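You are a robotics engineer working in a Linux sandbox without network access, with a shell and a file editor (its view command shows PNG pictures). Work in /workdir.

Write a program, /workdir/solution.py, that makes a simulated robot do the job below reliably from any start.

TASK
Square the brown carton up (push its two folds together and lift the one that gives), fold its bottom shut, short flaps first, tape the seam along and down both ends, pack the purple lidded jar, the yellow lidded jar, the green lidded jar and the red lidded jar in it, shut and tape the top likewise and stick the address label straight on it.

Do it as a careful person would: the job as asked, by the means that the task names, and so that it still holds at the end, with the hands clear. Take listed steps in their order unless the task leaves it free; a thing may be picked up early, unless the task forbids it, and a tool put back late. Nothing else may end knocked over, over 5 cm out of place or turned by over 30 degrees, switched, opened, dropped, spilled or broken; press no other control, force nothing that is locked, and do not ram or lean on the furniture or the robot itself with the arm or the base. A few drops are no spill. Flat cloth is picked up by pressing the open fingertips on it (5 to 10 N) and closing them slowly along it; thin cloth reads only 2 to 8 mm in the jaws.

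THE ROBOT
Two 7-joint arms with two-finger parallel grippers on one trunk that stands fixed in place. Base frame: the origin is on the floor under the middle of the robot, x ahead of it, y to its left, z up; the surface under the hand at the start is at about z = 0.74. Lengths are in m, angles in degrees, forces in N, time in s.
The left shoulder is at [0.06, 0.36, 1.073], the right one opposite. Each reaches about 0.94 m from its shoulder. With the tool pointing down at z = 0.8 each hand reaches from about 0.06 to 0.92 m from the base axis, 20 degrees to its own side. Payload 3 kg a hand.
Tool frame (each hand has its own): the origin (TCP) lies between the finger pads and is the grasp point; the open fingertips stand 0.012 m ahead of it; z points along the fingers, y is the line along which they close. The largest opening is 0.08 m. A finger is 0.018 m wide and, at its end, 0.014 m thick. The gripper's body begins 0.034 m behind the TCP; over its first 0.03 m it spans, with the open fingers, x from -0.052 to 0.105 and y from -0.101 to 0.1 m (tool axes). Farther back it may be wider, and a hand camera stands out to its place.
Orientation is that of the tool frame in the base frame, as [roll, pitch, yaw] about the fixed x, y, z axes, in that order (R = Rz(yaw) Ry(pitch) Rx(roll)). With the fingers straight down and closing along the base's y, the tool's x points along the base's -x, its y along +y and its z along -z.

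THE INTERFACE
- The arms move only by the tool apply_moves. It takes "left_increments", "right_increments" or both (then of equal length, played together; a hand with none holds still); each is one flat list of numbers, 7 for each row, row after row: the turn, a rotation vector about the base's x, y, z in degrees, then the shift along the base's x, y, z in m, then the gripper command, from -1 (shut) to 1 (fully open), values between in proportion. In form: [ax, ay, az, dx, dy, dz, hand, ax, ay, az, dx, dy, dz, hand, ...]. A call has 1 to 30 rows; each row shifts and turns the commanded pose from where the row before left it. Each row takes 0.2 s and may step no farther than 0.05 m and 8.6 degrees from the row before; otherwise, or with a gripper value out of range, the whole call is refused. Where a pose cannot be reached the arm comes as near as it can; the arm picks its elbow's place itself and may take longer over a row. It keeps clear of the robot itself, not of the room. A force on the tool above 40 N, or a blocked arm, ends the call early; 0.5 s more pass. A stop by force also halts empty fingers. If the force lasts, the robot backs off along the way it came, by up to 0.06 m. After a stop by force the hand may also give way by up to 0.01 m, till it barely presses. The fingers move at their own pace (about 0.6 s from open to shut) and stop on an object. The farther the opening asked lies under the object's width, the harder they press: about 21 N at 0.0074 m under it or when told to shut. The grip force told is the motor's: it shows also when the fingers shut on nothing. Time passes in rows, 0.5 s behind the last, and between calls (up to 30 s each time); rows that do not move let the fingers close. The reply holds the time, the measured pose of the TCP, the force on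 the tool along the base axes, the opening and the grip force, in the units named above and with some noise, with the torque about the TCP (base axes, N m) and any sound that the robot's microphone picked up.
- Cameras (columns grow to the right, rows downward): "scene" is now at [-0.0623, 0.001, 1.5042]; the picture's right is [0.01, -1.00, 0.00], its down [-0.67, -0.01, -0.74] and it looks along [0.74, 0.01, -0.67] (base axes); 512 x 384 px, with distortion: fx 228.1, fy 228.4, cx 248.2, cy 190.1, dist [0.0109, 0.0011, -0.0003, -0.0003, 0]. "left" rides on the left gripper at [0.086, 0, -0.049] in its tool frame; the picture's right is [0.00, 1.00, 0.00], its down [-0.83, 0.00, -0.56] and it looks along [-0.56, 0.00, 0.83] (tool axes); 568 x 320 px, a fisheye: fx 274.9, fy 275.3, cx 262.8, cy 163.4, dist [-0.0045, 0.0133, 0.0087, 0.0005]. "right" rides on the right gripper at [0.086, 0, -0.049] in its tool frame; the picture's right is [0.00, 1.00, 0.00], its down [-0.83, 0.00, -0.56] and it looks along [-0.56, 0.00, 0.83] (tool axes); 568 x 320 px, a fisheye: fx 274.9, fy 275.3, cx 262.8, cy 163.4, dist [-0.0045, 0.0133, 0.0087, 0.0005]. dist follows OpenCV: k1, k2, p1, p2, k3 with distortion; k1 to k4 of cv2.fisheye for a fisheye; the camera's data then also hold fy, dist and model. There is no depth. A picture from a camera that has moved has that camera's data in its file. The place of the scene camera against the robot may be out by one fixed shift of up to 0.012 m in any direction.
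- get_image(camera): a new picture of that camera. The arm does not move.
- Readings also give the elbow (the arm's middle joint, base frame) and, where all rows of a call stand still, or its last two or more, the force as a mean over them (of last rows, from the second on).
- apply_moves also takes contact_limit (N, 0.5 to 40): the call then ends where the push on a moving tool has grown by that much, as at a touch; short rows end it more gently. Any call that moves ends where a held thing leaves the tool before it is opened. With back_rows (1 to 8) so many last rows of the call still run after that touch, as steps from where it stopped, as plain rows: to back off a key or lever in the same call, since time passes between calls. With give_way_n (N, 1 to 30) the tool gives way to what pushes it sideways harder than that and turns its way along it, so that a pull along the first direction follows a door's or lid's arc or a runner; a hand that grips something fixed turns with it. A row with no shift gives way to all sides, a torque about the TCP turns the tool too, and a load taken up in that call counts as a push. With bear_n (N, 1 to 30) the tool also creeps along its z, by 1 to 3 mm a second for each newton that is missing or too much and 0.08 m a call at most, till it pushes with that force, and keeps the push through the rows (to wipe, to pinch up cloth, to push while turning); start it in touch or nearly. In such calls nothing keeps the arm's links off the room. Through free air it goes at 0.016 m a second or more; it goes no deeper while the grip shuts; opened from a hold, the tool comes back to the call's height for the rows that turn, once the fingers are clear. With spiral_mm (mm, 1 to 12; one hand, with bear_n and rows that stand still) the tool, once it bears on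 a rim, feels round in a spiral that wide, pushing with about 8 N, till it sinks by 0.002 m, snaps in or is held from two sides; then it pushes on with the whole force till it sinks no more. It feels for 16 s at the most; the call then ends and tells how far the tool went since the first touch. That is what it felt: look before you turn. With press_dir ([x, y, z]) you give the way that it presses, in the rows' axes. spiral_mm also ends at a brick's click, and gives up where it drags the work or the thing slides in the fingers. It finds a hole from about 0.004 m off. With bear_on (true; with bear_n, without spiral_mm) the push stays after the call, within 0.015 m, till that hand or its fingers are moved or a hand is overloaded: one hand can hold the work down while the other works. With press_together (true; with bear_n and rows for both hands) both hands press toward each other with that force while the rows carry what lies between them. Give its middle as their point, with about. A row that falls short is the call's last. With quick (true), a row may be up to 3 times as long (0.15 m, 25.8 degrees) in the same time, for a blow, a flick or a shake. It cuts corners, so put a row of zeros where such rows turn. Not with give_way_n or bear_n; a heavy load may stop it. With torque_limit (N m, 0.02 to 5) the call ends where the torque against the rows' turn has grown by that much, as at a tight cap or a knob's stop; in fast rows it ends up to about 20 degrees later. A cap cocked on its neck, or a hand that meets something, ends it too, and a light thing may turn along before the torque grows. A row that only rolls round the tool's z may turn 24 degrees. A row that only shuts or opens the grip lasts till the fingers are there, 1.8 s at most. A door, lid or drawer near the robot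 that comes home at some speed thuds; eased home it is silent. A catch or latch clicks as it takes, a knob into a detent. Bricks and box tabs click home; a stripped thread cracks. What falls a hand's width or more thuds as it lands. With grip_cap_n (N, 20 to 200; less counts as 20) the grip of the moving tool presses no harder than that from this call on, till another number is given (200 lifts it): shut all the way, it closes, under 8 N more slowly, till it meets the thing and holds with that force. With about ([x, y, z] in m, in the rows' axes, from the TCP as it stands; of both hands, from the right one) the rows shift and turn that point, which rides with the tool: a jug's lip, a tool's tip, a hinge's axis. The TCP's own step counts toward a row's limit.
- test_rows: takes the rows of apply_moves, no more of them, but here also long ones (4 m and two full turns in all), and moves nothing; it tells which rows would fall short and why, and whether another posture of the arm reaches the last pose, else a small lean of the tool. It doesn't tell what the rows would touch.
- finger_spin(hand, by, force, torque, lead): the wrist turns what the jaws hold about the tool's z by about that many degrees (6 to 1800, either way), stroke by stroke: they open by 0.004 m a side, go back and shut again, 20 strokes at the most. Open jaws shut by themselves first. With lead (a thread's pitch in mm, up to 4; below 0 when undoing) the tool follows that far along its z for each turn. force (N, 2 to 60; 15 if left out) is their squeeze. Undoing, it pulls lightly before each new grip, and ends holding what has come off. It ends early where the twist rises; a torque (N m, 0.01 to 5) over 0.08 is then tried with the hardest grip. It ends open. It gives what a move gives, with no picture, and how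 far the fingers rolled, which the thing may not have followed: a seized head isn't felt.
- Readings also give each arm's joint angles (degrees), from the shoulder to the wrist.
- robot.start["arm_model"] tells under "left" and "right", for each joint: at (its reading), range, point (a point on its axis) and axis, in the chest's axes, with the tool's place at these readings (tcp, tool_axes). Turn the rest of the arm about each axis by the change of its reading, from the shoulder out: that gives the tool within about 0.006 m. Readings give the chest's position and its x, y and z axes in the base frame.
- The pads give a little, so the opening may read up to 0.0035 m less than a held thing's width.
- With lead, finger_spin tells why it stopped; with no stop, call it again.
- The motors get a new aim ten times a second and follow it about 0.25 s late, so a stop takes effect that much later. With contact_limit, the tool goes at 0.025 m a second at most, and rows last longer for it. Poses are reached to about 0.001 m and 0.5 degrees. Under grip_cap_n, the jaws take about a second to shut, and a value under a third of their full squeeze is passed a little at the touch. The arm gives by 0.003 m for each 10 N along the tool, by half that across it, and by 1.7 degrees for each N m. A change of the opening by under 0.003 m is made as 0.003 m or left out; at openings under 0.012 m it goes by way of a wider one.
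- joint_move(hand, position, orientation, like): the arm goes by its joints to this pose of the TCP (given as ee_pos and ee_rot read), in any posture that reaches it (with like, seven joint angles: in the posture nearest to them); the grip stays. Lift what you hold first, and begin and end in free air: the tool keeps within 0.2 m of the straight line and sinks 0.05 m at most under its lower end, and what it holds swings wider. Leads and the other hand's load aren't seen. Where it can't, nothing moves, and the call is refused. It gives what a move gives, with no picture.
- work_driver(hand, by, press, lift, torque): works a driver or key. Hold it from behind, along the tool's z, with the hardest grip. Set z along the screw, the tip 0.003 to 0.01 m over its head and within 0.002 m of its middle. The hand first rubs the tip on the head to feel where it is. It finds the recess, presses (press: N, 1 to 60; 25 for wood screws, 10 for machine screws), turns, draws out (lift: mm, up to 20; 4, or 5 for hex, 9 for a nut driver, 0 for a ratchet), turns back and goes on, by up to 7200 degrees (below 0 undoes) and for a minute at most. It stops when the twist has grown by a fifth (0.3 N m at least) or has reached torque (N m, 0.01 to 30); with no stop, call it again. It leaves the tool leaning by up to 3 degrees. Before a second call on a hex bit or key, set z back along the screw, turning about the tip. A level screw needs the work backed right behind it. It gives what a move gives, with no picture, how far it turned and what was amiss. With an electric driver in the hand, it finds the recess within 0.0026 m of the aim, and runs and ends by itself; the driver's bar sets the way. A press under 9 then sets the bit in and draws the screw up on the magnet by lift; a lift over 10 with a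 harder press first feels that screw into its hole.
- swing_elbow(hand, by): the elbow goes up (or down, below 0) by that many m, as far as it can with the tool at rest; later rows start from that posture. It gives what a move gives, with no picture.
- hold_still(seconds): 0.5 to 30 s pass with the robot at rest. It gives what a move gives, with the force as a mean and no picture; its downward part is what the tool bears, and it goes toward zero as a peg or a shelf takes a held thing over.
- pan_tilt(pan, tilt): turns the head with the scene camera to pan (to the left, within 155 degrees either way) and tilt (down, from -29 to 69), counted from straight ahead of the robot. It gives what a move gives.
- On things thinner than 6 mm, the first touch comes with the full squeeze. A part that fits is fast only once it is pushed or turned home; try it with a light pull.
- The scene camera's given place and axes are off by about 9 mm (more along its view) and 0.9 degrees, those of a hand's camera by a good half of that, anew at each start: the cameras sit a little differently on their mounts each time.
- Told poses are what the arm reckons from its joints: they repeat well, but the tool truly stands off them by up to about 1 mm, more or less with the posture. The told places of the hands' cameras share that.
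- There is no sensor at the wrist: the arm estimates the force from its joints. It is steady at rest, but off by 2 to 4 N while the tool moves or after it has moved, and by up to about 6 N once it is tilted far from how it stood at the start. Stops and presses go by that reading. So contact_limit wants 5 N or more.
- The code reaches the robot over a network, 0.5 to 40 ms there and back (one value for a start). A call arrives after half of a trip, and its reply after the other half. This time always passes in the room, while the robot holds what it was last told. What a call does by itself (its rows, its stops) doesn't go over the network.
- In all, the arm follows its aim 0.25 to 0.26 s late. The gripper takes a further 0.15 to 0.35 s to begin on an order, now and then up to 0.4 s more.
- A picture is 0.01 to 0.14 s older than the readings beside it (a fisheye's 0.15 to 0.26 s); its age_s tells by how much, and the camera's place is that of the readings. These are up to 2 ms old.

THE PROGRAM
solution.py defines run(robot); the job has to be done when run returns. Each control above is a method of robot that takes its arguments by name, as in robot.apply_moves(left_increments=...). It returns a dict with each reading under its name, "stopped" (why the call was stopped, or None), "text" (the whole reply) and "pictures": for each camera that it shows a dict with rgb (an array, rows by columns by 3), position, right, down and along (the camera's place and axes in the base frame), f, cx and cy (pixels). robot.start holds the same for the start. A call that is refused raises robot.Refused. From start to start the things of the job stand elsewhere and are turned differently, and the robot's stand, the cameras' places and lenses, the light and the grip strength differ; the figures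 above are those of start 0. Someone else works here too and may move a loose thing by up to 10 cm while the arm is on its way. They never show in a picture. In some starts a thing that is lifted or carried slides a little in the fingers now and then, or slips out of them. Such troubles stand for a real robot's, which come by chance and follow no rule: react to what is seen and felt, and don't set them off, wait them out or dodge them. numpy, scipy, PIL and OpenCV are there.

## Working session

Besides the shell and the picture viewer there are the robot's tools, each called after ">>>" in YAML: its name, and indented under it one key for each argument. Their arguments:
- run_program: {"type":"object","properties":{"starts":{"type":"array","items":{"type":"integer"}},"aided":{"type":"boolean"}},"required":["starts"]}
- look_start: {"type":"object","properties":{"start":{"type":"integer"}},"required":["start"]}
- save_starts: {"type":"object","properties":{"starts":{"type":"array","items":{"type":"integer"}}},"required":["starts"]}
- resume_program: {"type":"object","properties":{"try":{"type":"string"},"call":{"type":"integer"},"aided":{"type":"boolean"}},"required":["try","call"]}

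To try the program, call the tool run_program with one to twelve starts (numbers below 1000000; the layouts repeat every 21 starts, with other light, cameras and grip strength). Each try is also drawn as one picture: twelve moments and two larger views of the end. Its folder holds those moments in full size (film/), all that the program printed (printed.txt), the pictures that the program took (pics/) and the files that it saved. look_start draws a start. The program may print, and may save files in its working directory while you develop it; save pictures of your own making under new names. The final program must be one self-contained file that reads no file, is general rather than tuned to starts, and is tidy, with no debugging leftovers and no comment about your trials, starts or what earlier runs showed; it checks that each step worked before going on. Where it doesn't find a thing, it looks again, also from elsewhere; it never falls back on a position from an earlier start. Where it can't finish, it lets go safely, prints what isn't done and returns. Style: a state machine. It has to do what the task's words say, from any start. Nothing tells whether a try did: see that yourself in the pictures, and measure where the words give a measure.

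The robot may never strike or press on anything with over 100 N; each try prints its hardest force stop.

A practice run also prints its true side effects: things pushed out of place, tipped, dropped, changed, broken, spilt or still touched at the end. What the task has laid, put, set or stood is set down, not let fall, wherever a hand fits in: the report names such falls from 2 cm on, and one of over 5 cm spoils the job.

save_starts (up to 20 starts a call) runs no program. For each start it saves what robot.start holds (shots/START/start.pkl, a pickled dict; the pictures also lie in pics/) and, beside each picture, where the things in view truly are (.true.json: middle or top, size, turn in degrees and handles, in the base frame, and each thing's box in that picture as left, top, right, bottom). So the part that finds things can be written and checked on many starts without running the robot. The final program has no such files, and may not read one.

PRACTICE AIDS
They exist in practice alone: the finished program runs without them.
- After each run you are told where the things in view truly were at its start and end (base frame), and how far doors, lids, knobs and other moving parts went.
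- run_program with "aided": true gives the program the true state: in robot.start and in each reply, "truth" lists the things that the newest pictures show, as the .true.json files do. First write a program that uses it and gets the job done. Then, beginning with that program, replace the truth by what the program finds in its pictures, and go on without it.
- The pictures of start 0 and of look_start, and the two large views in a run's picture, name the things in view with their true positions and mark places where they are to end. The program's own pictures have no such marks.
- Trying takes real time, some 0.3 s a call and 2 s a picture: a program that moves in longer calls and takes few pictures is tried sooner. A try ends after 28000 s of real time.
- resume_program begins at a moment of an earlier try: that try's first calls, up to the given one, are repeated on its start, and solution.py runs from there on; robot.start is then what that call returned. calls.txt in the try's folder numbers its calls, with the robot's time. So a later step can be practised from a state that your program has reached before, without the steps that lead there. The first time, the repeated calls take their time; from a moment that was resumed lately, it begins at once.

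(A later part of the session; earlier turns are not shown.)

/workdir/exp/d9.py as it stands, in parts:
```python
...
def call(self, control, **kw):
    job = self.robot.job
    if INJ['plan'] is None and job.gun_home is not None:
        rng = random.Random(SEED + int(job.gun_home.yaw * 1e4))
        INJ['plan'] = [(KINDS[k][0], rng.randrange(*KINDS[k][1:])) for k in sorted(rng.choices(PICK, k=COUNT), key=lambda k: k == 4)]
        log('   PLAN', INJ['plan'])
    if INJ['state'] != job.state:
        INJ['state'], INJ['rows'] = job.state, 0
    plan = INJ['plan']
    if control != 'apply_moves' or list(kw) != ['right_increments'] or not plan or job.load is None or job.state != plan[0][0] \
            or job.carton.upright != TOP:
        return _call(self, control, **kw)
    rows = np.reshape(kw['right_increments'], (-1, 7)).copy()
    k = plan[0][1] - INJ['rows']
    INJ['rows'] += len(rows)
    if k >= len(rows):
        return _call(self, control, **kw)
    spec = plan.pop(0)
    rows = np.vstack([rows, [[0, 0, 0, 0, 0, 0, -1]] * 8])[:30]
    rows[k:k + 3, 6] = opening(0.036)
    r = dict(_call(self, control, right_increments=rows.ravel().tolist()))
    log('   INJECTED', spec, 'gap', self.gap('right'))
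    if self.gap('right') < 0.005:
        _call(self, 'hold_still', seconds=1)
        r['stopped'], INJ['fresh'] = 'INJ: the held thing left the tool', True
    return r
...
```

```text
truly, parts that move: brown carton back bottom flap turns from 90 (shut) to 0 (open) degrees: 0 at the start, -89.2 to 90.6 on the way, 90.3 at the end; brown carton back wall turns from 90 (shut) to 0 (open) degrees: 178 at the start, 46.5 to 178 on the way, 92.5 at the end; brown carton back top flap turns from 90 (shut) to 0 (open) degrees: 0 at the start, -1.5 to 1.7 on the way, 1.7 at the end; brown carton front bottom flap turns from 90 (shut) to 0 (open) degrees: 0 at the start, -88.6 to 90.3 on the way, 90.3 at the end; brown carton left bottom flap turns from 90 (shut) to 0 (open) degrees: 0 at the start, 0 to 104.2 on the way, 90 at the end; brown carton left wall turns from 90 (shut) to 0 (open) degrees: 2 at the start, 2 to 89.9 on the way, 87.5 at the end; brown carton front top flap turns from 90 (shut) to 0 (open) degrees: 0 at the start, -2.2 to 6.4 on the way, 0.2 at the end; brown carton left top flap turns from 90 (shut) to 0 (open) degrees: 0 at the start, 0 to 0 on the way, 0 at the end

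start 6: the program ran to its end; ended at 341 s after 205 calls; force stops 0; side effects: none; picture: runs/087_start6/film.png
truly, at the start (base frame, m): brown carton middle [0.711, 0.029, 0.742], turned -89.0 degrees; purple lidded jar middle [0.779, 0.29, 0.782], turned -101.0 degrees; brown carton inside top [0.667, 0.028, 0.813], turned -89.0 degrees; yellow lidded jar middle [0.775, 0.2, 0.782], turned -83.0 degrees; green lidded jar middle [0.865, 0.286, 0.782], turned -88.0 degrees; red lidded jar middle [0.861, 0.196, 0.782], turned -105.0 degrees; address label middle [0.825, -0.29, 0.815], turned -83.0 degrees; brown carton back bottom flap middle [0.627, -0.112, 0.751], turned to 0.0 degrees (shut 90.0, open 0.0); brown carton back wall middle [0.713, -0.111, 0.751], turned to 178.0 degrees (shut 90.0, open 0.0); brown carton back top flap middle [0.8, -0.11, 0.751], turned to 0.0 degrees (shut 90.0, open 0.0); label feeder middle [0.851, -0.287, 0.777], turned -83.0 degrees; brown carton front bottom flap middle [0.625, 0.027, 0.742], turned to 0.0 degrees (shut 90.0, open 0.0); brown carton left bottom flap middle [0.629, 0.053, 0.748], turned to 0.0 degrees (shut 90.0, open 0.0); brown carton left wall middle [0.711, 0.054, 0.748], turned to 2.0 degrees (shut 90.0, open 0.0); red tape gun middle [0.762, -0.463, 0.769], turned 17.0 degrees; brown carton front top flap middle [0.798, 0.03, 0.742], turned to 0.0 degrees (shut 90.0, open 0.0)
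truly, at the end (base frame, m): brown carton middle [0.631, -0.144, 0.861], turned -6.0 degrees; purple lidded jar middle [0.779, 0.29, 0.782], turned -101.0 degrees; brown carton inside top [0.639, -0.073, 0.906], turned -6.0 degrees; yellow lidded jar middle [0.775, 0.2, 0.782], turned -83.0 degrees; green lidded jar middle [0.865, 0.286, 0.782], turned -88.0 degrees; red lidded jar middle [0.861, 0.196, 0.782], turned -105.0 degrees; address label middle [0.825, -0.29, 0.815], turned -83.0 degrees; brown carton right bottom flap middle [0.702, -0.079, 0.909], turned to 88.2 degrees (shut 90.0, open 0.0); brown carton right wall middle [0.737, -0.083, 0.861], turned to 88.3 degrees (shut 90.0, open 0.0); brown carton front bottom flap middle [0.634, -0.116, 0.934], turned to 52.5 degrees (shut 90.0, open 0.0); brown carton back bottom flap middle [0.647, -0.03, 0.934], turned to 52.4 degrees (shut 90.0, open 0.0); brown carton back wall middle [0.651, -0.002, 0.861], turned to 91.7 degrees (shut 90.0, open 0.0); brown carton left bottom flap middle [0.58, -0.067, 0.909], turned to 88.2 degrees (shut 90.0, open 0.0); red tape gun middle [0.933, -0.043, 0.767], turned -104.0 degrees; label feeder middle [0.851, -0.287, 0.777], turned -83.0 degrees; brown carton left wall middle [0.544, -0.062, 0.861], turned to 88.3 degrees (shut 90.0, open 0.0)
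truly, parts that move: brown carton back bottom flap turns from 90 (shut) to 0 (open) degrees: 0 at the start, -89.4 to 90.3 on the way, 52.4 at the end; brown carton back wall turns from 90 (shut) to 0 (open) degrees: 178 at the start, 46.9 to 178 on the way, 91.7 at the end; brown carton back top flap turns from 90 (shut) to 0 (open) degrees: 0 at the start, -1.1 to 1.5 on the way, 1.5 at the end; brown carton front bottom flap turns from 90 (shut) to 0 (open) degrees: 0 at the start, -89.4 to 90.3 on the way, 52.5 at the end; brown carton left bottom flap turns from 90 (shut) to 0 (open) degrees: 0 at the start, 0 to 103.6 on the way, 88.2 at the end; brown carton left wall turns from 90 (shut) to 0 (open) degrees: 2 at the start, 2 to 133.1 on the way, 88.3 at the end; brown carton front top flap turns from 90 (shut) to 0 (open) degrees: 0 at the start, -2.4 to 5.6 on the way, 0.4 at the end; brown carton left top flap turns from 90 (shut) to 0 (open) degrees: 0 at the start, 0 to 0 on the way, 0 at the end
Setback in carry_gun: INJ: the held thing left the tool
Setback in seize_gun: the right hand fell short of its aim

start 7: the program ran to its end; ended at 515 s after 291 calls; force stops 0; side effects: none; picture: runs/087_start7/film.png
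truly, at the start (base frame, m): brown carton middle [0.74, 0.024, 0.742], turned -95.0 degrees; purple lidded jar middle [0.762, 0.287, 0.782], turned -100.0 degrees; brown carton inside top [0.695, 0.027, 0.813], turned -95.0 degrees; yellow lidded jar middle [0.759, 0.197, 0.782], turned -82.0 degrees; green lidded jar middle [0.848, 0.283, 0.782], turned -87.0 degrees; red lidded jar middle [0.845, 0.194, 0.782], turned -104.0 degrees; address label middle [0.83, -0.277, 0.815], turned -90.0 degrees; brown carton back bottom flap middle [0.642, -0.109, 0.751], turned to 0.0 degrees (shut 90.0, open 0.0); brown carton back wall middle [0.729, -0.116, 0.751], turned to 178.0 degrees (shut 90.0, open 0.0); brown carton front bottom flap middle [0.654, 0.031, 0.742], turned to 0.0 degrees (shut 90.0, open 0.0); brown carton left bottom flap middle [0.66, 0.055, 0.748], turned to 0.0 degrees (shut 90.0, open 0.0); parcel board middle [0.804, 0.24, 0.745], turned -92.0 degrees; brown carton back top flap middle [0.815, -0.123, 0.751], turned to 0.0 degrees (shut 90.0, open 0.0); brown carton left wall middle [0.742, 0.049, 0.748], turned to 2.0 degrees (shut 90.0, open 0.0); label feeder middle [0.856, -0.277, 0.777], turned -90.0 degrees; brown carton front top flap middle [0.826, 0.017, 0.742], turned to 0.0 degrees (shut 90.0, open 0.0)
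truly, at the end (base frame, m): brown carton middle [0.617, -0.143, 0.861], turned -6.0 degrees; purple lidded jar middle [0.762, 0.287, 0.782], turned -100.0 degrees; brown carton inside top [0.624, -0.071, 0.906], turned -6.0 degrees; yellow lidded jar middle [0.759, 0.197, 0.782], turned -82.0 degrees; green lidded jar middle [0.848, 0.283, 0.782], turned -87.0 degrees; red lidded jar middle [0.845, 0.194, 0.782], turned -104.0 degrees; address label middle [0.83, -0.277, 0.815], turned -90.0 degrees; brown carton right wall middle [0.722, -0.081, 0.861], turned to 88.5 degrees (shut 90.0, open 0.0); brown carton right bottom flap middle [0.687, -0.077, 0.91], turned to 88.0 degrees (shut 90.0, open 0.0); brown carton right top flap middle [0.722, -0.081, 0.779], turned to 0.0 degrees (shut 90.0, open 0.0); red tape gun middle [0.686, -0.2, 0.789], turned -157.0 degrees; brown carton front bottom flap middle [0.62, -0.115, 0.934], turned to 52.4 degrees (shut 90.0, open 0.0); label feeder middle [0.856, -0.277, 0.777], turned -90.0 degrees; brown carton back bottom flap middle [0.632, -0.028, 0.934], turned to 52.2 degrees (shut 90.0, open 0.0); brown carton front top flap middle [0.617, -0.143, 0.775], turned to -0.5 degrees (shut 90.0, open 0.0); brown carton back wall middle [0.635, 0.0, 0.861], turned to 91.5 degrees (shut 90.0, open 0.0)
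truly, parts that move: brown carton back bottom flap turns from 90 (shut) to 0 (open) degrees: 0 at the start, -89.4 to 90.6 on the way, 52.2 at the end; brown carton back wall turns from 90 (shut) to 0 (open) degrees: 178 at the start, 46.7 to 178 on the way, 91.5 at the end; brown carton front bottom flap turns from 90 (shut) to 0 (open) degrees: 0 at the start, -88.6 to 90.3 on the way, 52.4 at the end; brown carton left bottom flap turns from 90 (shut) to 0 (open) degrees: 0 at the start, 0 to 105.3 on the way, 88 at the end; brown carton back top flap turns from 90 (shut) to 0 (open) degrees: 0 at the start, -2.1 to 1.5 on the way, 1.5 at the end; brown carton left wall turns from 90 (shut) to 0 (open) degrees: 2 at the start, 2 to 89.3 on the way, 88.5 at the end; brown carton front top flap turns from 90 (shut) to 0 (open) degrees: 0 at the start, -2.1 to 6.9 on the way, -0.5 at the end; brown carton right bottom flap turns from 90 (shut) to 0 (open) degrees: -0 at the start, -0 to 101.8 on the way, 88 at the end
Setback in carry_gun: the tape gun has slid in the fingers
Setback in carry_gun: the tape gun has slid in the fingers
Setback in carry_gun: INJ: the held thing left the tool
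Setback in seize_gun: the right hand fell short of its aim

start 8: the program ran to its end; ended at 647 s after 372 calls; force stops 2, the hardest at 48 N; side effects: none; picture: runs/087_start8/film.png
truly, at the start (base frame, m): brown carton middle [0.711, 0.019, 0.742], turned -85.0 degrees; purple lidded jar middle [0.76, 0.311, 0.782], turned -96.0 degrees; brown carton inside top [0.666, 0.015, 0.813], turned -85.0 degrees; yellow lidded jar middle [0.764, 0.221, 0.782], turned -78.0 degrees; green lidded jar middle [0.846, 0.314, 0.782], turned -83.0 degrees; red lidded jar middle [0.85, 0.224, 0.782], turned -100.0 degrees; address label middle [0.836, -0.275, 0.815], turned -99.0 degrees; brown carton back bottom flap middle [0.636, -0.127, 0.751], turned to 0.0 degrees (shut 90.0, open 0.0); brown carton front bottom flap middle [0.625, 0.012, 0.742], turned to 0.0 degrees (shut 90.0, open 0.0); brown carton left bottom flap middle [0.627, 0.037, 0.748], turned to 0.0 degrees (shut 90.0, open 0.0); brown carton back wall middle [0.722, -0.121, 0.751], turned to 178.0 degrees (shut 90.0, open 0.0); brown carton left wall middle [0.709, 0.044, 0.748], turned to 2.0 degrees (shut 90.0, open 0.0); brown carton back top flap middle [0.808, -0.114, 0.751], turned to 0.0 degrees (shut 90.0, open 0.0); brown carton front top flap middle [0.797, 0.026, 0.742], turned to 0.0 degrees (shut 90.0, open 0.0); brown carton left top flap middle [0.791, 0.05, 0.748], turned to 0.0 degrees (shut 90.0, open 0.0); label feeder middle [0.861, -0.279, 0.777], turned -99.0 degrees
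truly, at the end (base frame, m): brown carton middle [0.634, -0.138, 0.861], turned -2.0 degrees; purple lidded jar middle [0.76, 0.311, 0.782], turned -96.0 degrees; brown carton inside top [0.636, -0.066, 0.906], turned -2.0 degrees; yellow lidded jar middle [0.764, 0.221, 0.782], turned -78.0 degrees; green lidded jar middle [0.846, 0.314, 0.782], turned -83.0 degrees; red lidded jar middle [0.85, 0.224, 0.782], turned -100.0 degrees; address label middle [0.836, -0.275, 0.815], turned -99.0 degrees; brown carton front bottom flap middle [0.635, -0.11, 0.934], turned to 52.4 degrees (shut 90.0, open 0.0); brown carton right bottom flap middle [0.699, -0.068, 0.909], turned to 88.0 degrees (shut 90.0, open 0.0); brown carton right wall middle [0.735, -0.07, 0.861], turned to 88.4 degrees (shut 90.0, open 0.0); label feeder middle [0.861, -0.279, 0.777], turned -99.0 degrees; brown carton back bottom flap middle [0.642, -0.023, 0.934], turned to 52.3 degrees (shut 90.0, open 0.0); brown carton left bottom flap middle [0.577, -0.065, 0.909], turned to 88.0 degrees (shut 90.0, open 0.0); brown carton front top flap middle [0.634, -0.138, 0.775], turned to 0.0 degrees (shut 90.0, open 0.0); brown carton right top flap middle [0.734, -0.07, 0.779], turned to 1.3 degrees (shut 90.0, open 0.0); red tape gun middle [0.793, -0.008, 0.789], turned -72.0 degrees
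truly, parts that move: brown carton back bottom flap turns from 90 (shut) to 0 (open) degrees: 0 at the start, -88.7 to 90.4 on the way, 52.3 at the end; brown carton front bottom flap turns from 90 (shut) to 0 (open) degrees: 0 at the start, -88.8 to 90.3 on the way, 52.4 at the end; brown carton left bottom flap turns from 90 (shut) to 0 (open) degrees: 0 at the start, 0 to 103.1 on the way, 88 at the end; brown carton back wall turns from 90 (shut) to 0 (open) degrees: 178 at the start, 47.6 to 178 on the way, 91.6 at the end; brown carton left wall turns from 90 (shut) to 0 (open) degrees: 2 at the start, 2 to 89.8 on the way, 88.4 at the end; brown carton back top flap turns from 90 (shut) to 0 (open) degrees: 0 at the start, -0.5 to 1.7 on the way, 1.4 at the end; brown carton front top flap turns from 90 (shut) to 0 (open) degrees: 0 at the start, -2.2 to 5.6 on the way, 0 at the end; brown carton left top flap turns from 90 (shut) to 0 (open) degrees: 0 at the start, 0 to 0 on the way, -0 at the end
Setback in carry_gun: stopped in row 8 (left hand): the force on the tool passed its limit at 40 N (the readings are from after the stop); the commanded pose is now the measured one
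Setback in carry_gun: INJ: the held thing left the tool
Setback in carry_gun: INJ: the held thing left the tool
Setback in seize_gun: the tape gun is not to be seen

start 9: the program ran to its end; ended at 372 s after 211 calls; force stops 0; side effects: none; picture: runs/087_start9/film.png
truly, at the start (base frame, m): brown carton middle [0.727, 0.029, 0.742], turned -88.0 degrees; purple lidded jar middle [0.76, 0.312, 0.782], turned -96.0 degrees; brown carton inside top [0.683, 0.028, 0.813], turned -88.0 degrees; yellow lidded jar middle [0.763, 0.222, 0.782], turned -78.0 degrees; green lidded jar middle [0.846, 0.315, 0.782], turned -83.0 degrees; red lidded jar middle [0.849, 0.225, 0.782], turned -100.0 degrees; address label middle [0.818, -0.289, 0.815], turned -99.0 degrees; brown carton back bottom flap middle [0.646, -0.114, 0.751], turned to 0.0 degrees (shut 90.0, open 0.0); brown carton back wall middle [0.732, -0.111, 0.751], turned to 178.0 degrees (shut 90.0, open 0.0); brown carton front bottom flap middle [0.641, 0.026, 0.742], turned to 0.0 degrees (shut 90.0, open 0.0); brown carton left bottom flap middle [0.644, 0.051, 0.748], turned to 0.0 degrees (shut 90.0, open 0.0); brown carton left wall middle [0.726, 0.054, 0.748], turned to 2.0 degrees (shut 90.0, open 0.0); brown carton back top flap middle [0.819, -0.108, 0.751], turned to 0.0 degrees (shut 90.0, open 0.0); parcel board middle [0.804, 0.269, 0.745], turned -88.0 degrees; label feeder middle [0.844, -0.293, 0.777], turned -99.0 degrees
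truly, at the end (base frame, m): brown carton middle [0.638, -0.152, 0.861], turned -4.0 degrees; purple lidded jar middle [0.76, 0.312, 0.782], turned -96.0 degrees; brown carton inside top [0.643, -0.081, 0.906], turned -4.0 degrees; yellow lidded jar middle [0.763, 0.222, 0.782], turned -78.0 degrees; green lidded jar middle [0.846, 0.315, 0.782], turned -83.0 degrees; red lidded jar middle [0.849, 0.225, 0.782], turned -100.0 degrees; address label middle [0.818, -0.289, 0.815], turned -99.0 degrees; red tape gun middle [0.653, -0.457, 0.767], turned 48.0 degrees; label feeder middle [0.844, -0.293, 0.777], turned -99.0 degrees; brown carton front bottom flap middle [0.64, -0.124, 0.934], turned to 52.6 degrees (shut 90.0, open 0.0); brown carton front top flap middle [0.638, -0.152, 0.775], turned to 0.2 degrees (shut 90.0, open 0.0); brown carton right bottom flap middle [0.707, -0.084, 0.909], turned to 88.5 degrees (shut 90.0, open 0.0); brown carton back bottom flap middle [0.651, -0.038, 0.934], turned to 52.5 degrees (shut 90.0, open 0.0); brown carton right wall middle [0.742, -0.087, 0.861], turned to 87.9 degrees (shut 90.0, open 0.0); brown carton back wall middle [0.653, -0.009, 0.861], turned to 92.1 degrees (shut 90.0, open 0.0); brown carton left bottom flap middle [0.584, -0.078, 0.909], turned to 88.5 degrees (shut 90.0, open 0.0)
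truly, parts that move: brown carton back bottom flap turns from 90 (shut) to 0 (open) degrees: 0 at the start, -88.3 to 90.6 on the way, 52.5 at the end; brown carton back wall turns from 90 (shut) to 0 (open) degrees: 178 at the start, 46.2 to 178 on the way, 92.1 at the end; brown carton front bottom flap turns from 90 (shut) to 0 (open) degrees: 0 at the start, -88.4 to 90.3 on the way, 52.6 at the end; brown carton left bottom flap turns from 90 (shut) to 0 (open) degrees: 0 at the start, 0 to 102.6 on the way, 88.5 at the end; brown carton left wall turns from 90 (shut) to 0 (open) degrees: 2 at the start, 2 to 90.3 on the way, 87.9 at the end; brown carton back top flap turns from 90 (shut) to 0 (open) degrees: 0 at the start, -1.6 to 1.4 on the way, 1.4 at the end; brown carton right bottom flap turns from 90 (shut) to 0 (open) degrees: -0 at the start, -0 to 100.7 on the way, 88.5 at the end; brown carton left top flap turns from 90 (shut) to 0 (open) degrees: 0 at the start, 0 to 0 on the way, 0 at the end
Setback in carry_gun: INJ: the held thing left the tool
Setback in bring_gun: stopped in row 28 (right hand): the held thing left the tool; the commanded pose is now the measured one

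start 10: the program ran to its end; ended at 298 s after 164 calls; force stops 0; side effects: jam carton back bottom is still touched; jam carton front bottom is still touched; tape gun is still touched; picture: runs/087_start10/film.png
truly, at the start (base frame, m): brown carton middle [0.712, 0.002, 0.742], turned -111.0 degrees; purple lidded jar middle [0.772, 0.286, 0.782], turned -100.0 degrees; brown carton inside top [0.67, 0.018, 0.813], turned -111.0 degrees; yellow lidded jar middle [0.769, 0.196, 0.782], turned -82.0 degrees; green lidded jar middle [0.858, 0.283, 0.782], turned -87.0 degrees; red lidded jar middle [0.855, 0.193, 0.782], turned -104.0 degrees; address label middle [0.852, -0.276, 0.815], turned -87.0 degrees; brown carton back bottom flap middle [0.581, -0.098, 0.751], turned to 0.0 degrees (shut 90.0, open 0.0); brown carton back wall middle [0.662, -0.128, 0.751], turned to 178.0 degrees (shut 90.0, open 0.0); brown carton back top flap middle [0.743, -0.159, 0.751], turned to 0.0 degrees (shut 90.0, open 0.0); parcel board middle [0.813, 0.24, 0.745], turned -92.0 degrees; brown carton front bottom flap middle [0.631, 0.033, 0.742], turned to 0.0 degrees (shut 90.0, open 0.0); brown carton left bottom flap middle [0.644, 0.055, 0.748], turned to 0.0 degrees (shut 90.0, open 0.0); brown carton left wall middle [0.721, 0.026, 0.748], turned to 2.0 degrees (shut 90.0, open 0.0); brown carton front top flap middle [0.792, -0.029, 0.742], turned to 0.0 degrees (shut 90.0, open 0.0); red tape gun middle [0.746, -0.448, 0.769], turned 20.0 degrees
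truly, at the end (base frame, m): brown carton middle [0.647, -0.152, 0.861], turned -5.0 degrees; purple lidded jar middle [0.772, 0.286, 0.782], turned -100.0 degrees; yellow lidded jar middle [0.769, 0.196, 0.782], turned -82.0 degrees; green lidded jar middle [0.858, 0.283, 0.782], turned -87.0 degrees; red lidded jar middle [0.855, 0.193, 0.782], turned -104.0 degrees; address label middle [0.852, -0.276, 0.815], turned -87.0 degrees; brown carton left bottom flap middle [0.594, -0.077, 0.909], turned to 89.3 degrees (shut 90.0, open 0.0); brown carton front bottom flap middle [0.65, -0.117, 0.918], turned to 80.9 degrees (shut 90.0, open 0.0); brown carton back bottom flap middle [0.66, -0.045, 0.917], turned to 82.4 degrees (shut 90.0, open 0.0); brown carton left wall middle [0.559, -0.073, 0.861], turned to 88.3 degrees (shut 90.0, open 0.0); brown carton back wall middle [0.663, -0.009, 0.861], turned to 91.7 degrees (shut 90.0, open 0.0); brown carton right bottom flap middle [0.716, -0.085, 0.909], turned to 89.4 degrees (shut 90.0, open 0.0); brown carton left top flap middle [0.559, -0.073, 0.779], turned to 0.0 degrees (shut 90.0, open 0.0); brown carton right wall middle [0.752, -0.088, 0.861], turned to 88.3 degrees (shut 90.0, open 0.0); brown carton front top flap middle [0.647, -0.151, 0.775], turned to 2.4 degrees (shut 90.0, open 0.0); red tape gun middle [0.769, -0.497, 0.769], turned 3.0 degrees
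truly, parts that move: brown carton back bottom flap turns from 90 (shut) to 0 (open) degrees: 0 at the start, -89.1 to 90.6 on the way, 82.4 at the end; brown carton back wall turns from 90 (shut) to 0 (open) degrees: 178 at the start, 46.3 to 178 on the way, 91.7 at the end; brown carton back top flap turns from 90 (shut) to 0 (open) degrees: 0 at the start, -2.2 to 0.9 on the way, -1.1 at the end; brown carton front bottom flap turns from 90 (shut) to 0 (open) degrees: 0 at the start, -88.6 to 90.3 on the way, 80.9 at the end; brown carton left bottom flap turns from 90 (shut) to 0 (open) degrees: 0 at the start, 0 to 104.2 on the way, 89.3 at the end; brown carton left wall turns from 90 (shut) to 0 (open) degrees: 2 at the start, 2 to 90 on the way, 88.3 at the end; brown carton front top flap turns from 90 (shut) to 0 (open) degrees: 0 at the start, -1.9 to 5.7 on the way, 2.4 at the end; brown carton right bottom flap turns from 90 (shut) to 0 (open) degrees: -0 at the start, -0 to 99.7 on the way, 89.4 at the end
Setback in carry_gun: the tape gun has slid in the fingers
Setback in trail_gun: stopped in row 8 (right hand): the held thing left the tool; the commanded pose is now the measured one

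start 12: the program ran to its end; ended at 340 s after 205 calls; force stops 0; side effects: none; picture: runs/087_start12/film.png
truly, at the start (base frame, m): purple lidded jar middle [0.78, 0.314, 0.782], turned -116.0 degrees; brown carton inside top [0.691, 0.008, 0.813], turned -91.0 degrees; yellow lidded jar middle [0.752, 0.229, 0.782], turned -98.0 degrees; green lidded jar middle [0.862, 0.288, 0.782], turned -103.0 degrees; red lidded jar middle [0.834, 0.202, 0.782], turned -120.0 degrees; address label middle [0.84, -0.289, 0.815], turned -95.0 degrees; brown carton back bottom flap middle [0.646, -0.131, 0.751], turned to 0.0 degrees (shut 90.0, open 0.0); brown carton back wall middle [0.733, -0.132, 0.751], turned to 178.0 degrees (shut 90.0, open 0.0); brown carton front bottom flap middle [0.649, 0.009, 0.742], turned to 0.0 degrees (shut 90.0, open 0.0); brown carton left bottom flap middle [0.654, 0.034, 0.748], turned to 0.0 degrees (shut 90.0, open 0.0); brown carton left wall middle [0.736, 0.033, 0.748], turned to 2.0 degrees (shut 90.0, open 0.0); brown carton back top flap middle [0.819, -0.134, 0.751], turned to 0.0 degrees (shut 90.0, open 0.0); brown carton front top flap middle [0.822, 0.006, 0.742], turned to 0.0 degrees (shut 90.0, open 0.0); brown carton left top flap middle [0.818, 0.031, 0.748], turned to 0.0 degrees (shut 90.0, open 0.0); label feeder middle [0.866, -0.291, 0.777], turned -95.0 degrees; red tape gun middle [0.745, -0.425, 0.769], turned 10.0 degrees
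truly, at the end (base frame, m): brown carton middle [0.637, -0.147, 0.861], turned -4.0 degrees; purple lidded jar middle [0.78, 0.314, 0.782], turned -116.0 degrees; brown carton inside top [0.642, -0.075, 0.906], turned -4.0 degrees; yellow lidded jar middle [0.752, 0.229, 0.782], turned -98.0 degrees; green lidded jar middle [0.862, 0.288, 0.782], turned -103.0 degrees; red lidded jar middle [0.834, 0.202, 0.782], turned -120.0 degrees; address label middle [0.84, -0.289, 0.815], turned -95.0 degrees; brown carton front bottom flap middle [0.639, -0.119, 0.934], turned to 52.5 degrees (shut 90.0, open 0.0); brown carton right bottom flap middle [0.705, -0.078, 0.909], turned to 88.2 degrees (shut 90.0, open 0.0); brown carton right wall middle [0.74, -0.082, 0.861], turned to 88.2 degrees (shut 90.0, open 0.0); label feeder middle [0.866, -0.291, 0.777], turned -95.0 degrees; brown carton back bottom flap middle [0.649, -0.032, 0.934], turned to 52.4 degrees (shut 90.0, open 0.0); brown carton left bottom flap middle [0.583, -0.072, 0.909], turned to 88.2 degrees (shut 90.0, open 0.0); brown carton front top flap middle [0.637, -0.147, 0.775], turned to 0.6 degrees (shut 90.0, open 0.0); brown carton right top flap middle [0.74, -0.082, 0.779], turned to 1.0 degrees (shut 90.0, open 0.0); brown carton back wall middle [0.65, -0.004, 0.861], turned to 91.8 degrees (shut 90.0, open 0.0)
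truly, parts that move: brown carton back bottom flap turns from 90 (shut) to 0 (open) degrees: 0 at the start, -89.3 to 90.5 on the way, 52.4 at the end; brown carton back wall turns from 90 (shut) to 0 (open) degrees: 178 at the start, 46.1 to 178 on the way, 91.8 at the end; brown carton front bottom flap turns from 90 (shut) to 0 (open) degrees: 0 at the start, -89.6 to 90.3 on the way, 52.5 at the end; brown carton left bottom flap turns from 90 (shut) to 0 (open) degrees: 0 at the start, 0 to 104.7 on the way, 88.2 at the end; brown carton left wall turns from 90 (shut) to 0 (open) degrees: 2 at the start, 2 to 90.2 on the way, 88.2 at the end; brown carton back top flap turns from 90 (shut) to 0 (open) degrees: 0 at the start, -1.5 to 1.1 on the way, 1.1 at the end; brown carton front top flap turns from 90 (shut) to 0 (open) degrees: 0 at the start, 0 to 6.3 on the way, 0.6 at the end; brown carton left top flap turns from 90 (shut) to 0 (open) degrees: 0 at the start, 0 to 0 on the way, -0 at the end
Setback in carry_gun: INJ: the held thing left the tool
Setback in seize_gun: the tape gun is not to be seen

start 13: the program ran to its end; ended at 345 s after 199 calls; force stops 0; side effects: jam carton front bottom is still touched; jam carton back bottom is still touched; picture: runs/087_start13/film.png
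truly, at the start (base frame, m): brown carton middle [0.724, 0.005, 0.742], turned -101.0 degrees; purple lidded jar middle [0.766, 0.316, 0.782], turned -115.0 degrees; brown carton inside top [0.68, 0.014, 0.813], turned -101.0 degrees; yellow lidded jar middle [0.739, 0.23, 0.782], turned -97.0 degrees; green lidded jar middle [0.848, 0.29, 0.782], turned -102.0 degrees; red lidded jar middle [0.821, 0.204, 0.782], turned -119.0 degrees; address label middle [0.834, -0.292, 0.815], turned -90.0 degrees; brown carton back bottom flap middle [0.613, -0.116, 0.751], turned to 0.0 degrees (shut 90.0, open 0.0); brown carton back wall middle [0.698, -0.132, 0.751], turned to 178.0 degrees (shut 90.0, open 0.0); brown carton front bottom flap middle [0.639, 0.022, 0.742], turned to 0.0 degrees (shut 90.0, open 0.0); brown carton left bottom flap middle [0.648, 0.045, 0.748], turned to 0.0 degrees (shut 90.0, open 0.0); brown carton left wall middle [0.729, 0.03, 0.748], turned to 2.0 degrees (shut 90.0, open 0.0); brown carton back top flap middle [0.782, -0.148, 0.751], turned to 0.0 degrees (shut 90.0, open 0.0); brown carton front top flap middle [0.809, -0.011, 0.742], turned to 0.0 degrees (shut 90.0, open 0.0); brown carton left top flap middle [0.81, 0.015, 0.748], turned to 0.0 degrees (shut 90.0, open 0.0)
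truly, at the end (base frame, m): brown carton middle [0.675, -0.103, 0.874], turned 20.0 degrees; purple lidded jar middle [0.766, 0.316, 0.782], turned -115.0 degrees; brown carton inside top [0.659, -0.035, 0.922], turned 20.0 degrees; yellow lidded jar middle [0.739, 0.23, 0.782], turned -97.0 degrees; green lidded jar middle [0.848, 0.29, 0.782], turned -102.0 degrees; red lidded jar middle [0.821, 0.204, 0.782], turned -119.0 degrees; address label middle [0.834, -0.292, 0.815], turned -90.0 degrees; brown carton right bottom flap middle [0.718, -0.013, 0.915], turned to 88.2 degrees (shut 90.0, open 0.0); brown carton front bottom flap middle [0.674, -0.07, 0.935], turned to 75.0 degrees (shut 90.0, open 0.0); brown carton right wall middle [0.743, -0.003, 0.862], turned to 88.3 degrees (shut 90.0, open 0.0); brown carton back bottom flap middle [0.653, 0.007, 0.95], turned to 53.1 degrees (shut 90.0, open 0.0); brown carton left bottom flap middle [0.605, -0.056, 0.934], turned to 89.1 degrees (shut 90.0, open 0.0); brown carton right top flap middle [0.729, -0.003, 0.78], turned to 0.0 degrees (shut 90.0, open 0.0); brown carton back wall middle [0.631, 0.034, 0.881], turned to 91.7 degrees (shut 90.0, open 0.0); red tape gun middle [0.744, -0.112, 0.769], turned -141.0 degrees; brown carton left wall middle [0.563, -0.067, 0.894], turned to 88.3 degrees (shut 90.0, open 0.0)
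truly, parts that move: brown carton back bottom flap turns from 90 (shut) to 0 (open) degrees: 0 at the start, -89 to 90.3 on the way, 53.1 at the end; brown carton back wall turns from 90 (shut) to 0 (open) degrees: 178 at the start, 46.6 to 178 on the way, 91.7 at the end; brown carton front bottom flap turns from 90 (shut) to 0 (open) degrees: 0 at the start, -89.1 to 90.3 on the way, 75 at the end; brown carton left bottom flap turns from 90 (shut) to 0 (open) degrees: 0 at the start, 0 to 103.3 on the way, 89.1 at the end; brown carton left wall turns from 90 (shut) to 0 (open) degrees: 2 at the start, 2 to 89.6 on the way, 88.3 at the end; brown carton back top flap turns from 90 (shut) to 0 (open) degrees: 0 at the start, -0.9 to 1.5 on the way, 1.5 at the end; brown carton front top flap turns from 90 (shut) to 0 (open) degrees: 0 at the start, -2 to 6.6 on the way, 6.6 at the end; brown carton left top flap turns from 90 (shut) to 0 (open) degrees: 0 at the start, 0 to 0 on the way, -0 at the end
Setback in carry_gun: INJ: the held thing left the tool
Setback in seize_gun: the fingers have not taken the stray gun

start 16: the program ran to its end; ended at 299 s after 163 calls; force stops 0; side effects: jam carton back bottom is still touched; jam carton front bottom is still touched; picture: runs/087_start16/film.png
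truly, at the start (base frame, m): purple lidded jar middle [0.767, 0.31, 0.782], turned -100.0 degrees; brown carton inside top [0.674, 0.057, 0.813], turned -108.0 degrees; yellow lidded jar middle [0.764, 0.22, 0.782], turned -82.0 degrees; green lidded jar middle [0.853, 0.307, 0.782], turned -87.0 degrees; red lidded jar middle [0.85, 0.217, 0.782], turned -104.0 degrees; address label middle [0.832, -0.296, 0.815], turned -81.0 degrees; brown carton back bottom flap middle [0.591, -0.063, 0.751], turned to 0.0 degrees (shut 90.0, open 0.0); brown carton back wall middle [0.674, -0.09, 0.751], turned to 178.0 degrees (shut 90.0, open 0.0); brown carton back top flap middle [0.756, -0.116, 0.751], turned to 0.0 degrees (shut 90.0, open 0.0); brown carton front bottom flap middle [0.634, 0.07, 0.742], turned to 0.0 degrees (shut 90.0, open 0.0); brown carton left bottom flap middle [0.645, 0.093, 0.748], turned to 0.0 degrees (shut 90.0, open 0.0); brown carton left wall middle [0.724, 0.068, 0.748], turned to 2.0 degrees (shut 90.0, open 0.0); brown carton front top flap middle [0.798, 0.018, 0.742], turned to 0.0 degrees (shut 90.0, open 0.0); brown carton left top flap middle [0.802, 0.043, 0.748], turned to 0.0 degrees (shut 90.0, open 0.0); label feeder middle [0.858, -0.292, 0.777], turned -81.0 degrees; red tape gun middle [0.761, -0.471, 0.769], turned 7.0 degrees
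truly, at the end (base frame, m): brown carton middle [0.642, -0.148, 0.861], turned -5.0 degrees; purple lidded jar middle [0.767, 0.31, 0.782], turned -100.0 degrees; yellow lidded jar middle [0.764, 0.22, 0.782], turned -82.0 degrees; green lidded jar middle [0.853, 0.307, 0.782], turned -87.0 degrees; red lidded jar middle [0.85, 0.217, 0.782], turned -104.0 degrees; address label middle [0.832, -0.296, 0.815], turned -81.0 degrees; brown carton left bottom flap middle [0.59, -0.073, 0.909], turned to 89.5 degrees (shut 90.0, open 0.0); brown carton front bottom flap middle [0.645, -0.113, 0.917], turned to 81.9 degrees (shut 90.0, open 0.0); brown carton back bottom flap middle [0.657, -0.041, 0.916], turned to 83.5 degrees (shut 90.0, open 0.0); brown carton left wall middle [0.554, -0.068, 0.861], turned to 87.5 degrees (shut 90.0, open 0.0); brown carton back wall middle [0.66, -0.006, 0.861], turned to 92.5 degrees (shut 90.0, open 0.0); brown carton right bottom flap middle [0.712, -0.081, 0.909], turned to 89.5 degrees (shut 90.0, open 0.0); brown carton left top flap middle [0.554, -0.068, 0.779], turned to 0.0 degrees (shut 90.0, open 0.0); brown carton right wall middle [0.747, -0.085, 0.861], turned to 87.5 degrees (shut 90.0, open 0.0); brown carton front top flap middle [0.642, -0.146, 0.775], turned to 2.8 degrees (shut 90.0, open 0.0); brown carton right top flap middle [0.746, -0.085, 0.779], turned to 1.5 degrees (shut 90.0, open 0.0)
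truly, parts that move: brown carton back bottom flap turns from 90 (shut) to 0 (open) degrees: 0 at the start, -88.5 to 90.3 on the way, 83.5 at the end; brown carton back wall turns from 90 (shut) to 0 (open) degrees: 178 at the start, 46 to 178 on the way, 92.5 at the end; brown carton back top flap turns from 90 (shut) to 0 (open) degrees: 0 at the start, -1 to 1.4 on the way, -0.3 at the end; brown carton front bottom flap turns from 90 (shut) to 0 (open) degrees: 0 at the start, -88.7 to 90.3 on the way, 81.9 at the end; brown carton left bottom flap turns from 90 (shut) to 0 (open) degrees: 0 at the start, 0 to 104.4 on the way, 89.5 at the end; brown carton left wall turns from 90 (shut) to 0 (open) degrees: 2 at the start, 2 to 90.2 on the way, 87.5 at the end; brown carton front top flap turns from 90 (shut) to 0 (open) degrees: 0 at the start, -1.9 to 4.9 on the way, 2.8 at the end; brown carton left top flap turns from 90 (shut) to 0 (open) degrees: 0 at the start, 0 to 0 on the way, 0 at the end
Setback in tape_far_end: the tape gun has slid in the fingers
Setback in trail_gun: stopped in row 20 (right hand): the held thing left the tool; the commanded pose is now the measured one

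start 17: the program ran to its end; ended at 351 s after 198 calls; force stops 0; side effects: none; picture: runs/087_start17/film.png
truly, at the start (base frame, m): brown carton middle [0.74, -0.002, 0.742], turned -104.0 degrees; purple lidded jar middle [0.757, 0.291, 0.782], turned -97.0 degrees; brown carton inside top [0.696, 0.009, 0.813], turned -104.0 degrees; yellow lidded jar middle [0.759, 0.201, 0.782], turned -79.0 degrees; green lidded jar middle [0.843, 0.293, 0.782], turned -84.0 degrees; red lidded jar middle [0.844, 0.203, 0.782], turned -101.0 degrees; address label middle [0.843, -0.29, 0.815], turned -88.0 degrees; brown carton back bottom flap middle [0.623, -0.117, 0.751], turned to 0.0 degrees (shut 90.0, open 0.0); brown carton back wall middle [0.707, -0.138, 0.751], turned to 178.0 degrees (shut 90.0, open 0.0); brown carton front bottom flap middle [0.656, 0.019, 0.742], turned to 0.0 degrees (shut 90.0, open 0.0); brown carton left bottom flap middle [0.665, 0.042, 0.748], turned to 0.0 degrees (shut 90.0, open 0.0); parcel board middle [0.801, 0.247, 0.745], turned -89.0 degrees; brown carton left wall middle [0.745, 0.023, 0.748], turned to 2.0 degrees (shut 90.0, open 0.0); brown carton back top flap middle [0.791, -0.158, 0.751], turned to 0.0 degrees (shut 90.0, open 0.0); brown carton front top flap middle [0.823, -0.022, 0.742], turned to 0.0 degrees (shut 90.0, open 0.0); brown carton left top flap middle [0.826, 0.003, 0.748], turned to 0.0 degrees (shut 90.0, open 0.0)
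truly, at the end (base frame, m): brown carton middle [0.646, -0.148, 0.861], turned -4.0 degrees; purple lidded jar middle [0.757, 0.291, 0.782], turned -97.0 degrees; brown carton inside top [0.652, -0.076, 0.906], turned -4.0 degrees; yellow lidded jar middle [0.759, 0.201, 0.782], turned -79.0 degrees; green lidded jar middle [0.843, 0.293, 0.782], turned -84.0 degrees; red lidded jar middle [0.844, 0.203, 0.782], turned -101.0 degrees; address label middle [0.843, -0.29, 0.815], turned -88.0 degrees; brown carton front bottom flap middle [0.649, -0.112, 0.912], turned to 90.3 degrees (shut 90.0, open 0.0); brown carton back bottom flap middle [0.66, -0.04, 0.912], turned to 90.3 degrees (shut 90.0, open 0.0); brown carton left bottom flap middle [0.593, -0.073, 0.908], turned to 90.0 degrees (shut 90.0, open 0.0); brown carton right bottom flap middle [0.716, -0.08, 0.908], turned to 90.0 degrees (shut 90.0, open 0.0); brown carton back wall middle [0.663, -0.005, 0.861], turned to 92.4 degrees (shut 90.0, open 0.0); brown carton left wall middle [0.558, -0.068, 0.861], turned to 87.6 degrees (shut 90.0, open 0.0); brown carton right wall middle [0.751, -0.084, 0.861], turned to 87.6 degrees (shut 90.0, open 0.0); brown carton front top flap middle [0.646, -0.148, 0.775], turned to -0.1 degrees (shut 90.0, open 0.0); brown carton back top flap middle [0.663, -0.006, 0.775], turned to 1.9 degrees (shut 90.0, open 0.0)
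truly, parts that move: brown carton back bottom flap turns from 90 (shut) to 0 (open) degrees: 0 at the start, -88.9 to 90.5 on the way, 90.3 at the end; brown carton back wall turns from 90 (shut) to 0 (open) degrees: 178 at the start, 47.4 to 178 on the way, 92.4 at the end; brown carton front bottom flap turns from 90 (shut) to 0 (open) degrees: 0 at the start, -89 to 90.3 on the way, 90.3 at the end; brown carton left bottom flap turns from 90 (shut) to 0 (open) degrees: 0 at the start, 0 to 104.9 on the way, 90 at the end; brown carton left wall turns from 90 (shut) to 0 (open) degrees: 2 at the start, 2 to 89.8 on the way, 87.6 at the end; brown carton back top flap turns from 90 (shut) to 0 (open) degrees: 0 at the start, -1.4 to 2.3 on the way, 1.9 at the end; brown carton front top flap turns from 90 (shut) to 0 (open) degrees: 0 at the start, -2.4 to 7 on the way, -0.1 at the end; brown carton left top flap turns from 90 (shut) to 0 (open) degrees: 0 at the start, 0 to 0 on the way, 0 at the end
```

```bash
cd /workdir
for s in 2 3 4 6 7 8 9 10 12 13 16 17; do echo "--$s"; grep -E "INJECTED|GUNTRUTH|DRILL END|   GUN \[|SETBACK" runs/087_start$s/log.txt | sed 's/, /,/g; s/^ *//; s/INJECTED/INJ/; s/GUNTRUTH dropped views/TR/; s/the held thing left the tool.*/LEFT/; s/{.*//' | grep -v "INJ: LEFT" | awk '/^GUN/{ if ($0 ~ /ypr \[[-0-9]+,0,0\]/ && $0 ~ /^GUN \[6[5-9][0-9],-4/) next } {printf "%s | ", substr($0,1,75)} END{print ""}'; done
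```

```text
--2
INJ ('carry_gun',9) gap 0.0 | TR 165..184 stale [824,-62,769] [830,33,769] -104.0 0 | SETBACK seize_gun the tape gun is not to be seen | DRILL END recover  | 
--3
INJ ('carry_gun',6) gap 0.0 | TR 179..198 fresh [746,-193,769] [837,-165,769] -174.0 0 | GUN [832,-166,769] ypr [186,0,0] score [[0.6]] ERR [-3.0,0.9,0.0,-0.2] | INJ ('carry_gun',8) gap 0.0 | TR 258..277 stale [813,-117,769] [832,-24,769] -112.0 0 | GUN [829,-28,769] ypr [-112,0,0] score [[0.53]]  | SETBACK seize_gun the fingers have not taken the stray gun | DRILL END recover  | 
--4
DRILL END turn_over  | 
--6
GUN [681,-507,769] ypr [16,0,0] score [[0.59]]  | INJ ('carry_gun',11) gap 0.0 | TR 164..183 stale [933,-43,767] [972,44,761] -104.0 176 | GUN [971,41,762] ypr [-103,-3,179] score [[0.32]]  | SETBACK seize_gun the right hand fell short of its aim | DRILL END recover  | 
--7
INJ ('carry_gun',2) gap 0.0315 | SETBACK carry_gun the tape gun has slid in the fingers | INJ ('carry_gun',5) gap 0.029 | SETBACK carry_gun the tape gun has slid in the fingers | INJ ('carry_gun',5) gap 0.0 | TR 247..266 fresh [686,-200,789] [772,-163,772] -157.0 90 | GUN [770,-165,772] ypr [203,-21,269] score [[0.52]] ERR [-0.2,-0.8,0.2,-0.1 | SETBACK seize_gun the right hand fell short of its aim | DRILL END recover  | 
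--8
INJ ('carry_gun',8) gap 0.022 | SETBACK carry_gun stopped in row 8 (left hand): the force on the tool passe | GUN [693,-504,769] ypr [-2,0,0] score [[0.58]] ERR [0.1,-1.9,-0.0,-0.6] | INJ ('carry_gun',8) gap 0.0 | TR 224..243 fresh [775,-182,789] [862,-150,772] -160.0 90 | GUN [860,-152,772] ypr [200,-21,270] score [[0.47]] ERR [-1.2,-1.7,0.7,0.2] | GUN [635,-508,769] ypr [21,0,0] score [[0.6]] ERR [0.8,-0.9,0.0,0.0] | INJ ('carry_gun',11) gap 0.0 | TR 332..351 stale [793,-8,789] [764,81,772] -72.0 90 | SETBACK seize_gun the tape gun is not to be seen | DRILL END recover  | 
--9
INJ ('carry_gun',7) gap 0.0 | TR 164..183 fresh [673,-305,767] [739,-373,761] 145.0 176 | GUN [736,-378,766] ypr [144,-2,181] score [[0.45]] ERR [0.5,1.1,1.8,-0.4] | SETBACK bring_gun stopped in row 28 (right hand): LEFT | DRILL END recover  | 
--10
INJ ('carry_gun',1) gap 0.0306 | SETBACK carry_gun the tape gun has slid in the fingers | SETBACK trail_gun stopped in row 8 (right hand): LEFT | DRILL END recover  | 
--12
INJ ('carry_gun',11) gap 0.0 | TR 165..184 stale [882,-41,767] [898,53,761] -89.0 176 | SETBACK seize_gun the tape gun is not to be seen | DRILL END recover  | 
--13
INJ ('carry_gun',8) gap 0.0 | TR 167..186 stale [741,-109,769] [800,-34,769] -139.0 0 | GUN [797,-38,769] ypr [-139,0,0] score [[0.57]] ERR [-2.1,-2.0,0.0,-0.2] | SETBACK seize_gun the fingers have not taken the stray gun | DRILL END recover  | 
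--16
INJ ('carry_gun',13) gap 0.0219 | SETBACK tape_far_end the tape gun has slid in the fingers | SETBACK trail_gun stopped in row 20 (right hand): LEFT | DRILL END recover  | 
--17
DRILL END turn_over  | 
```

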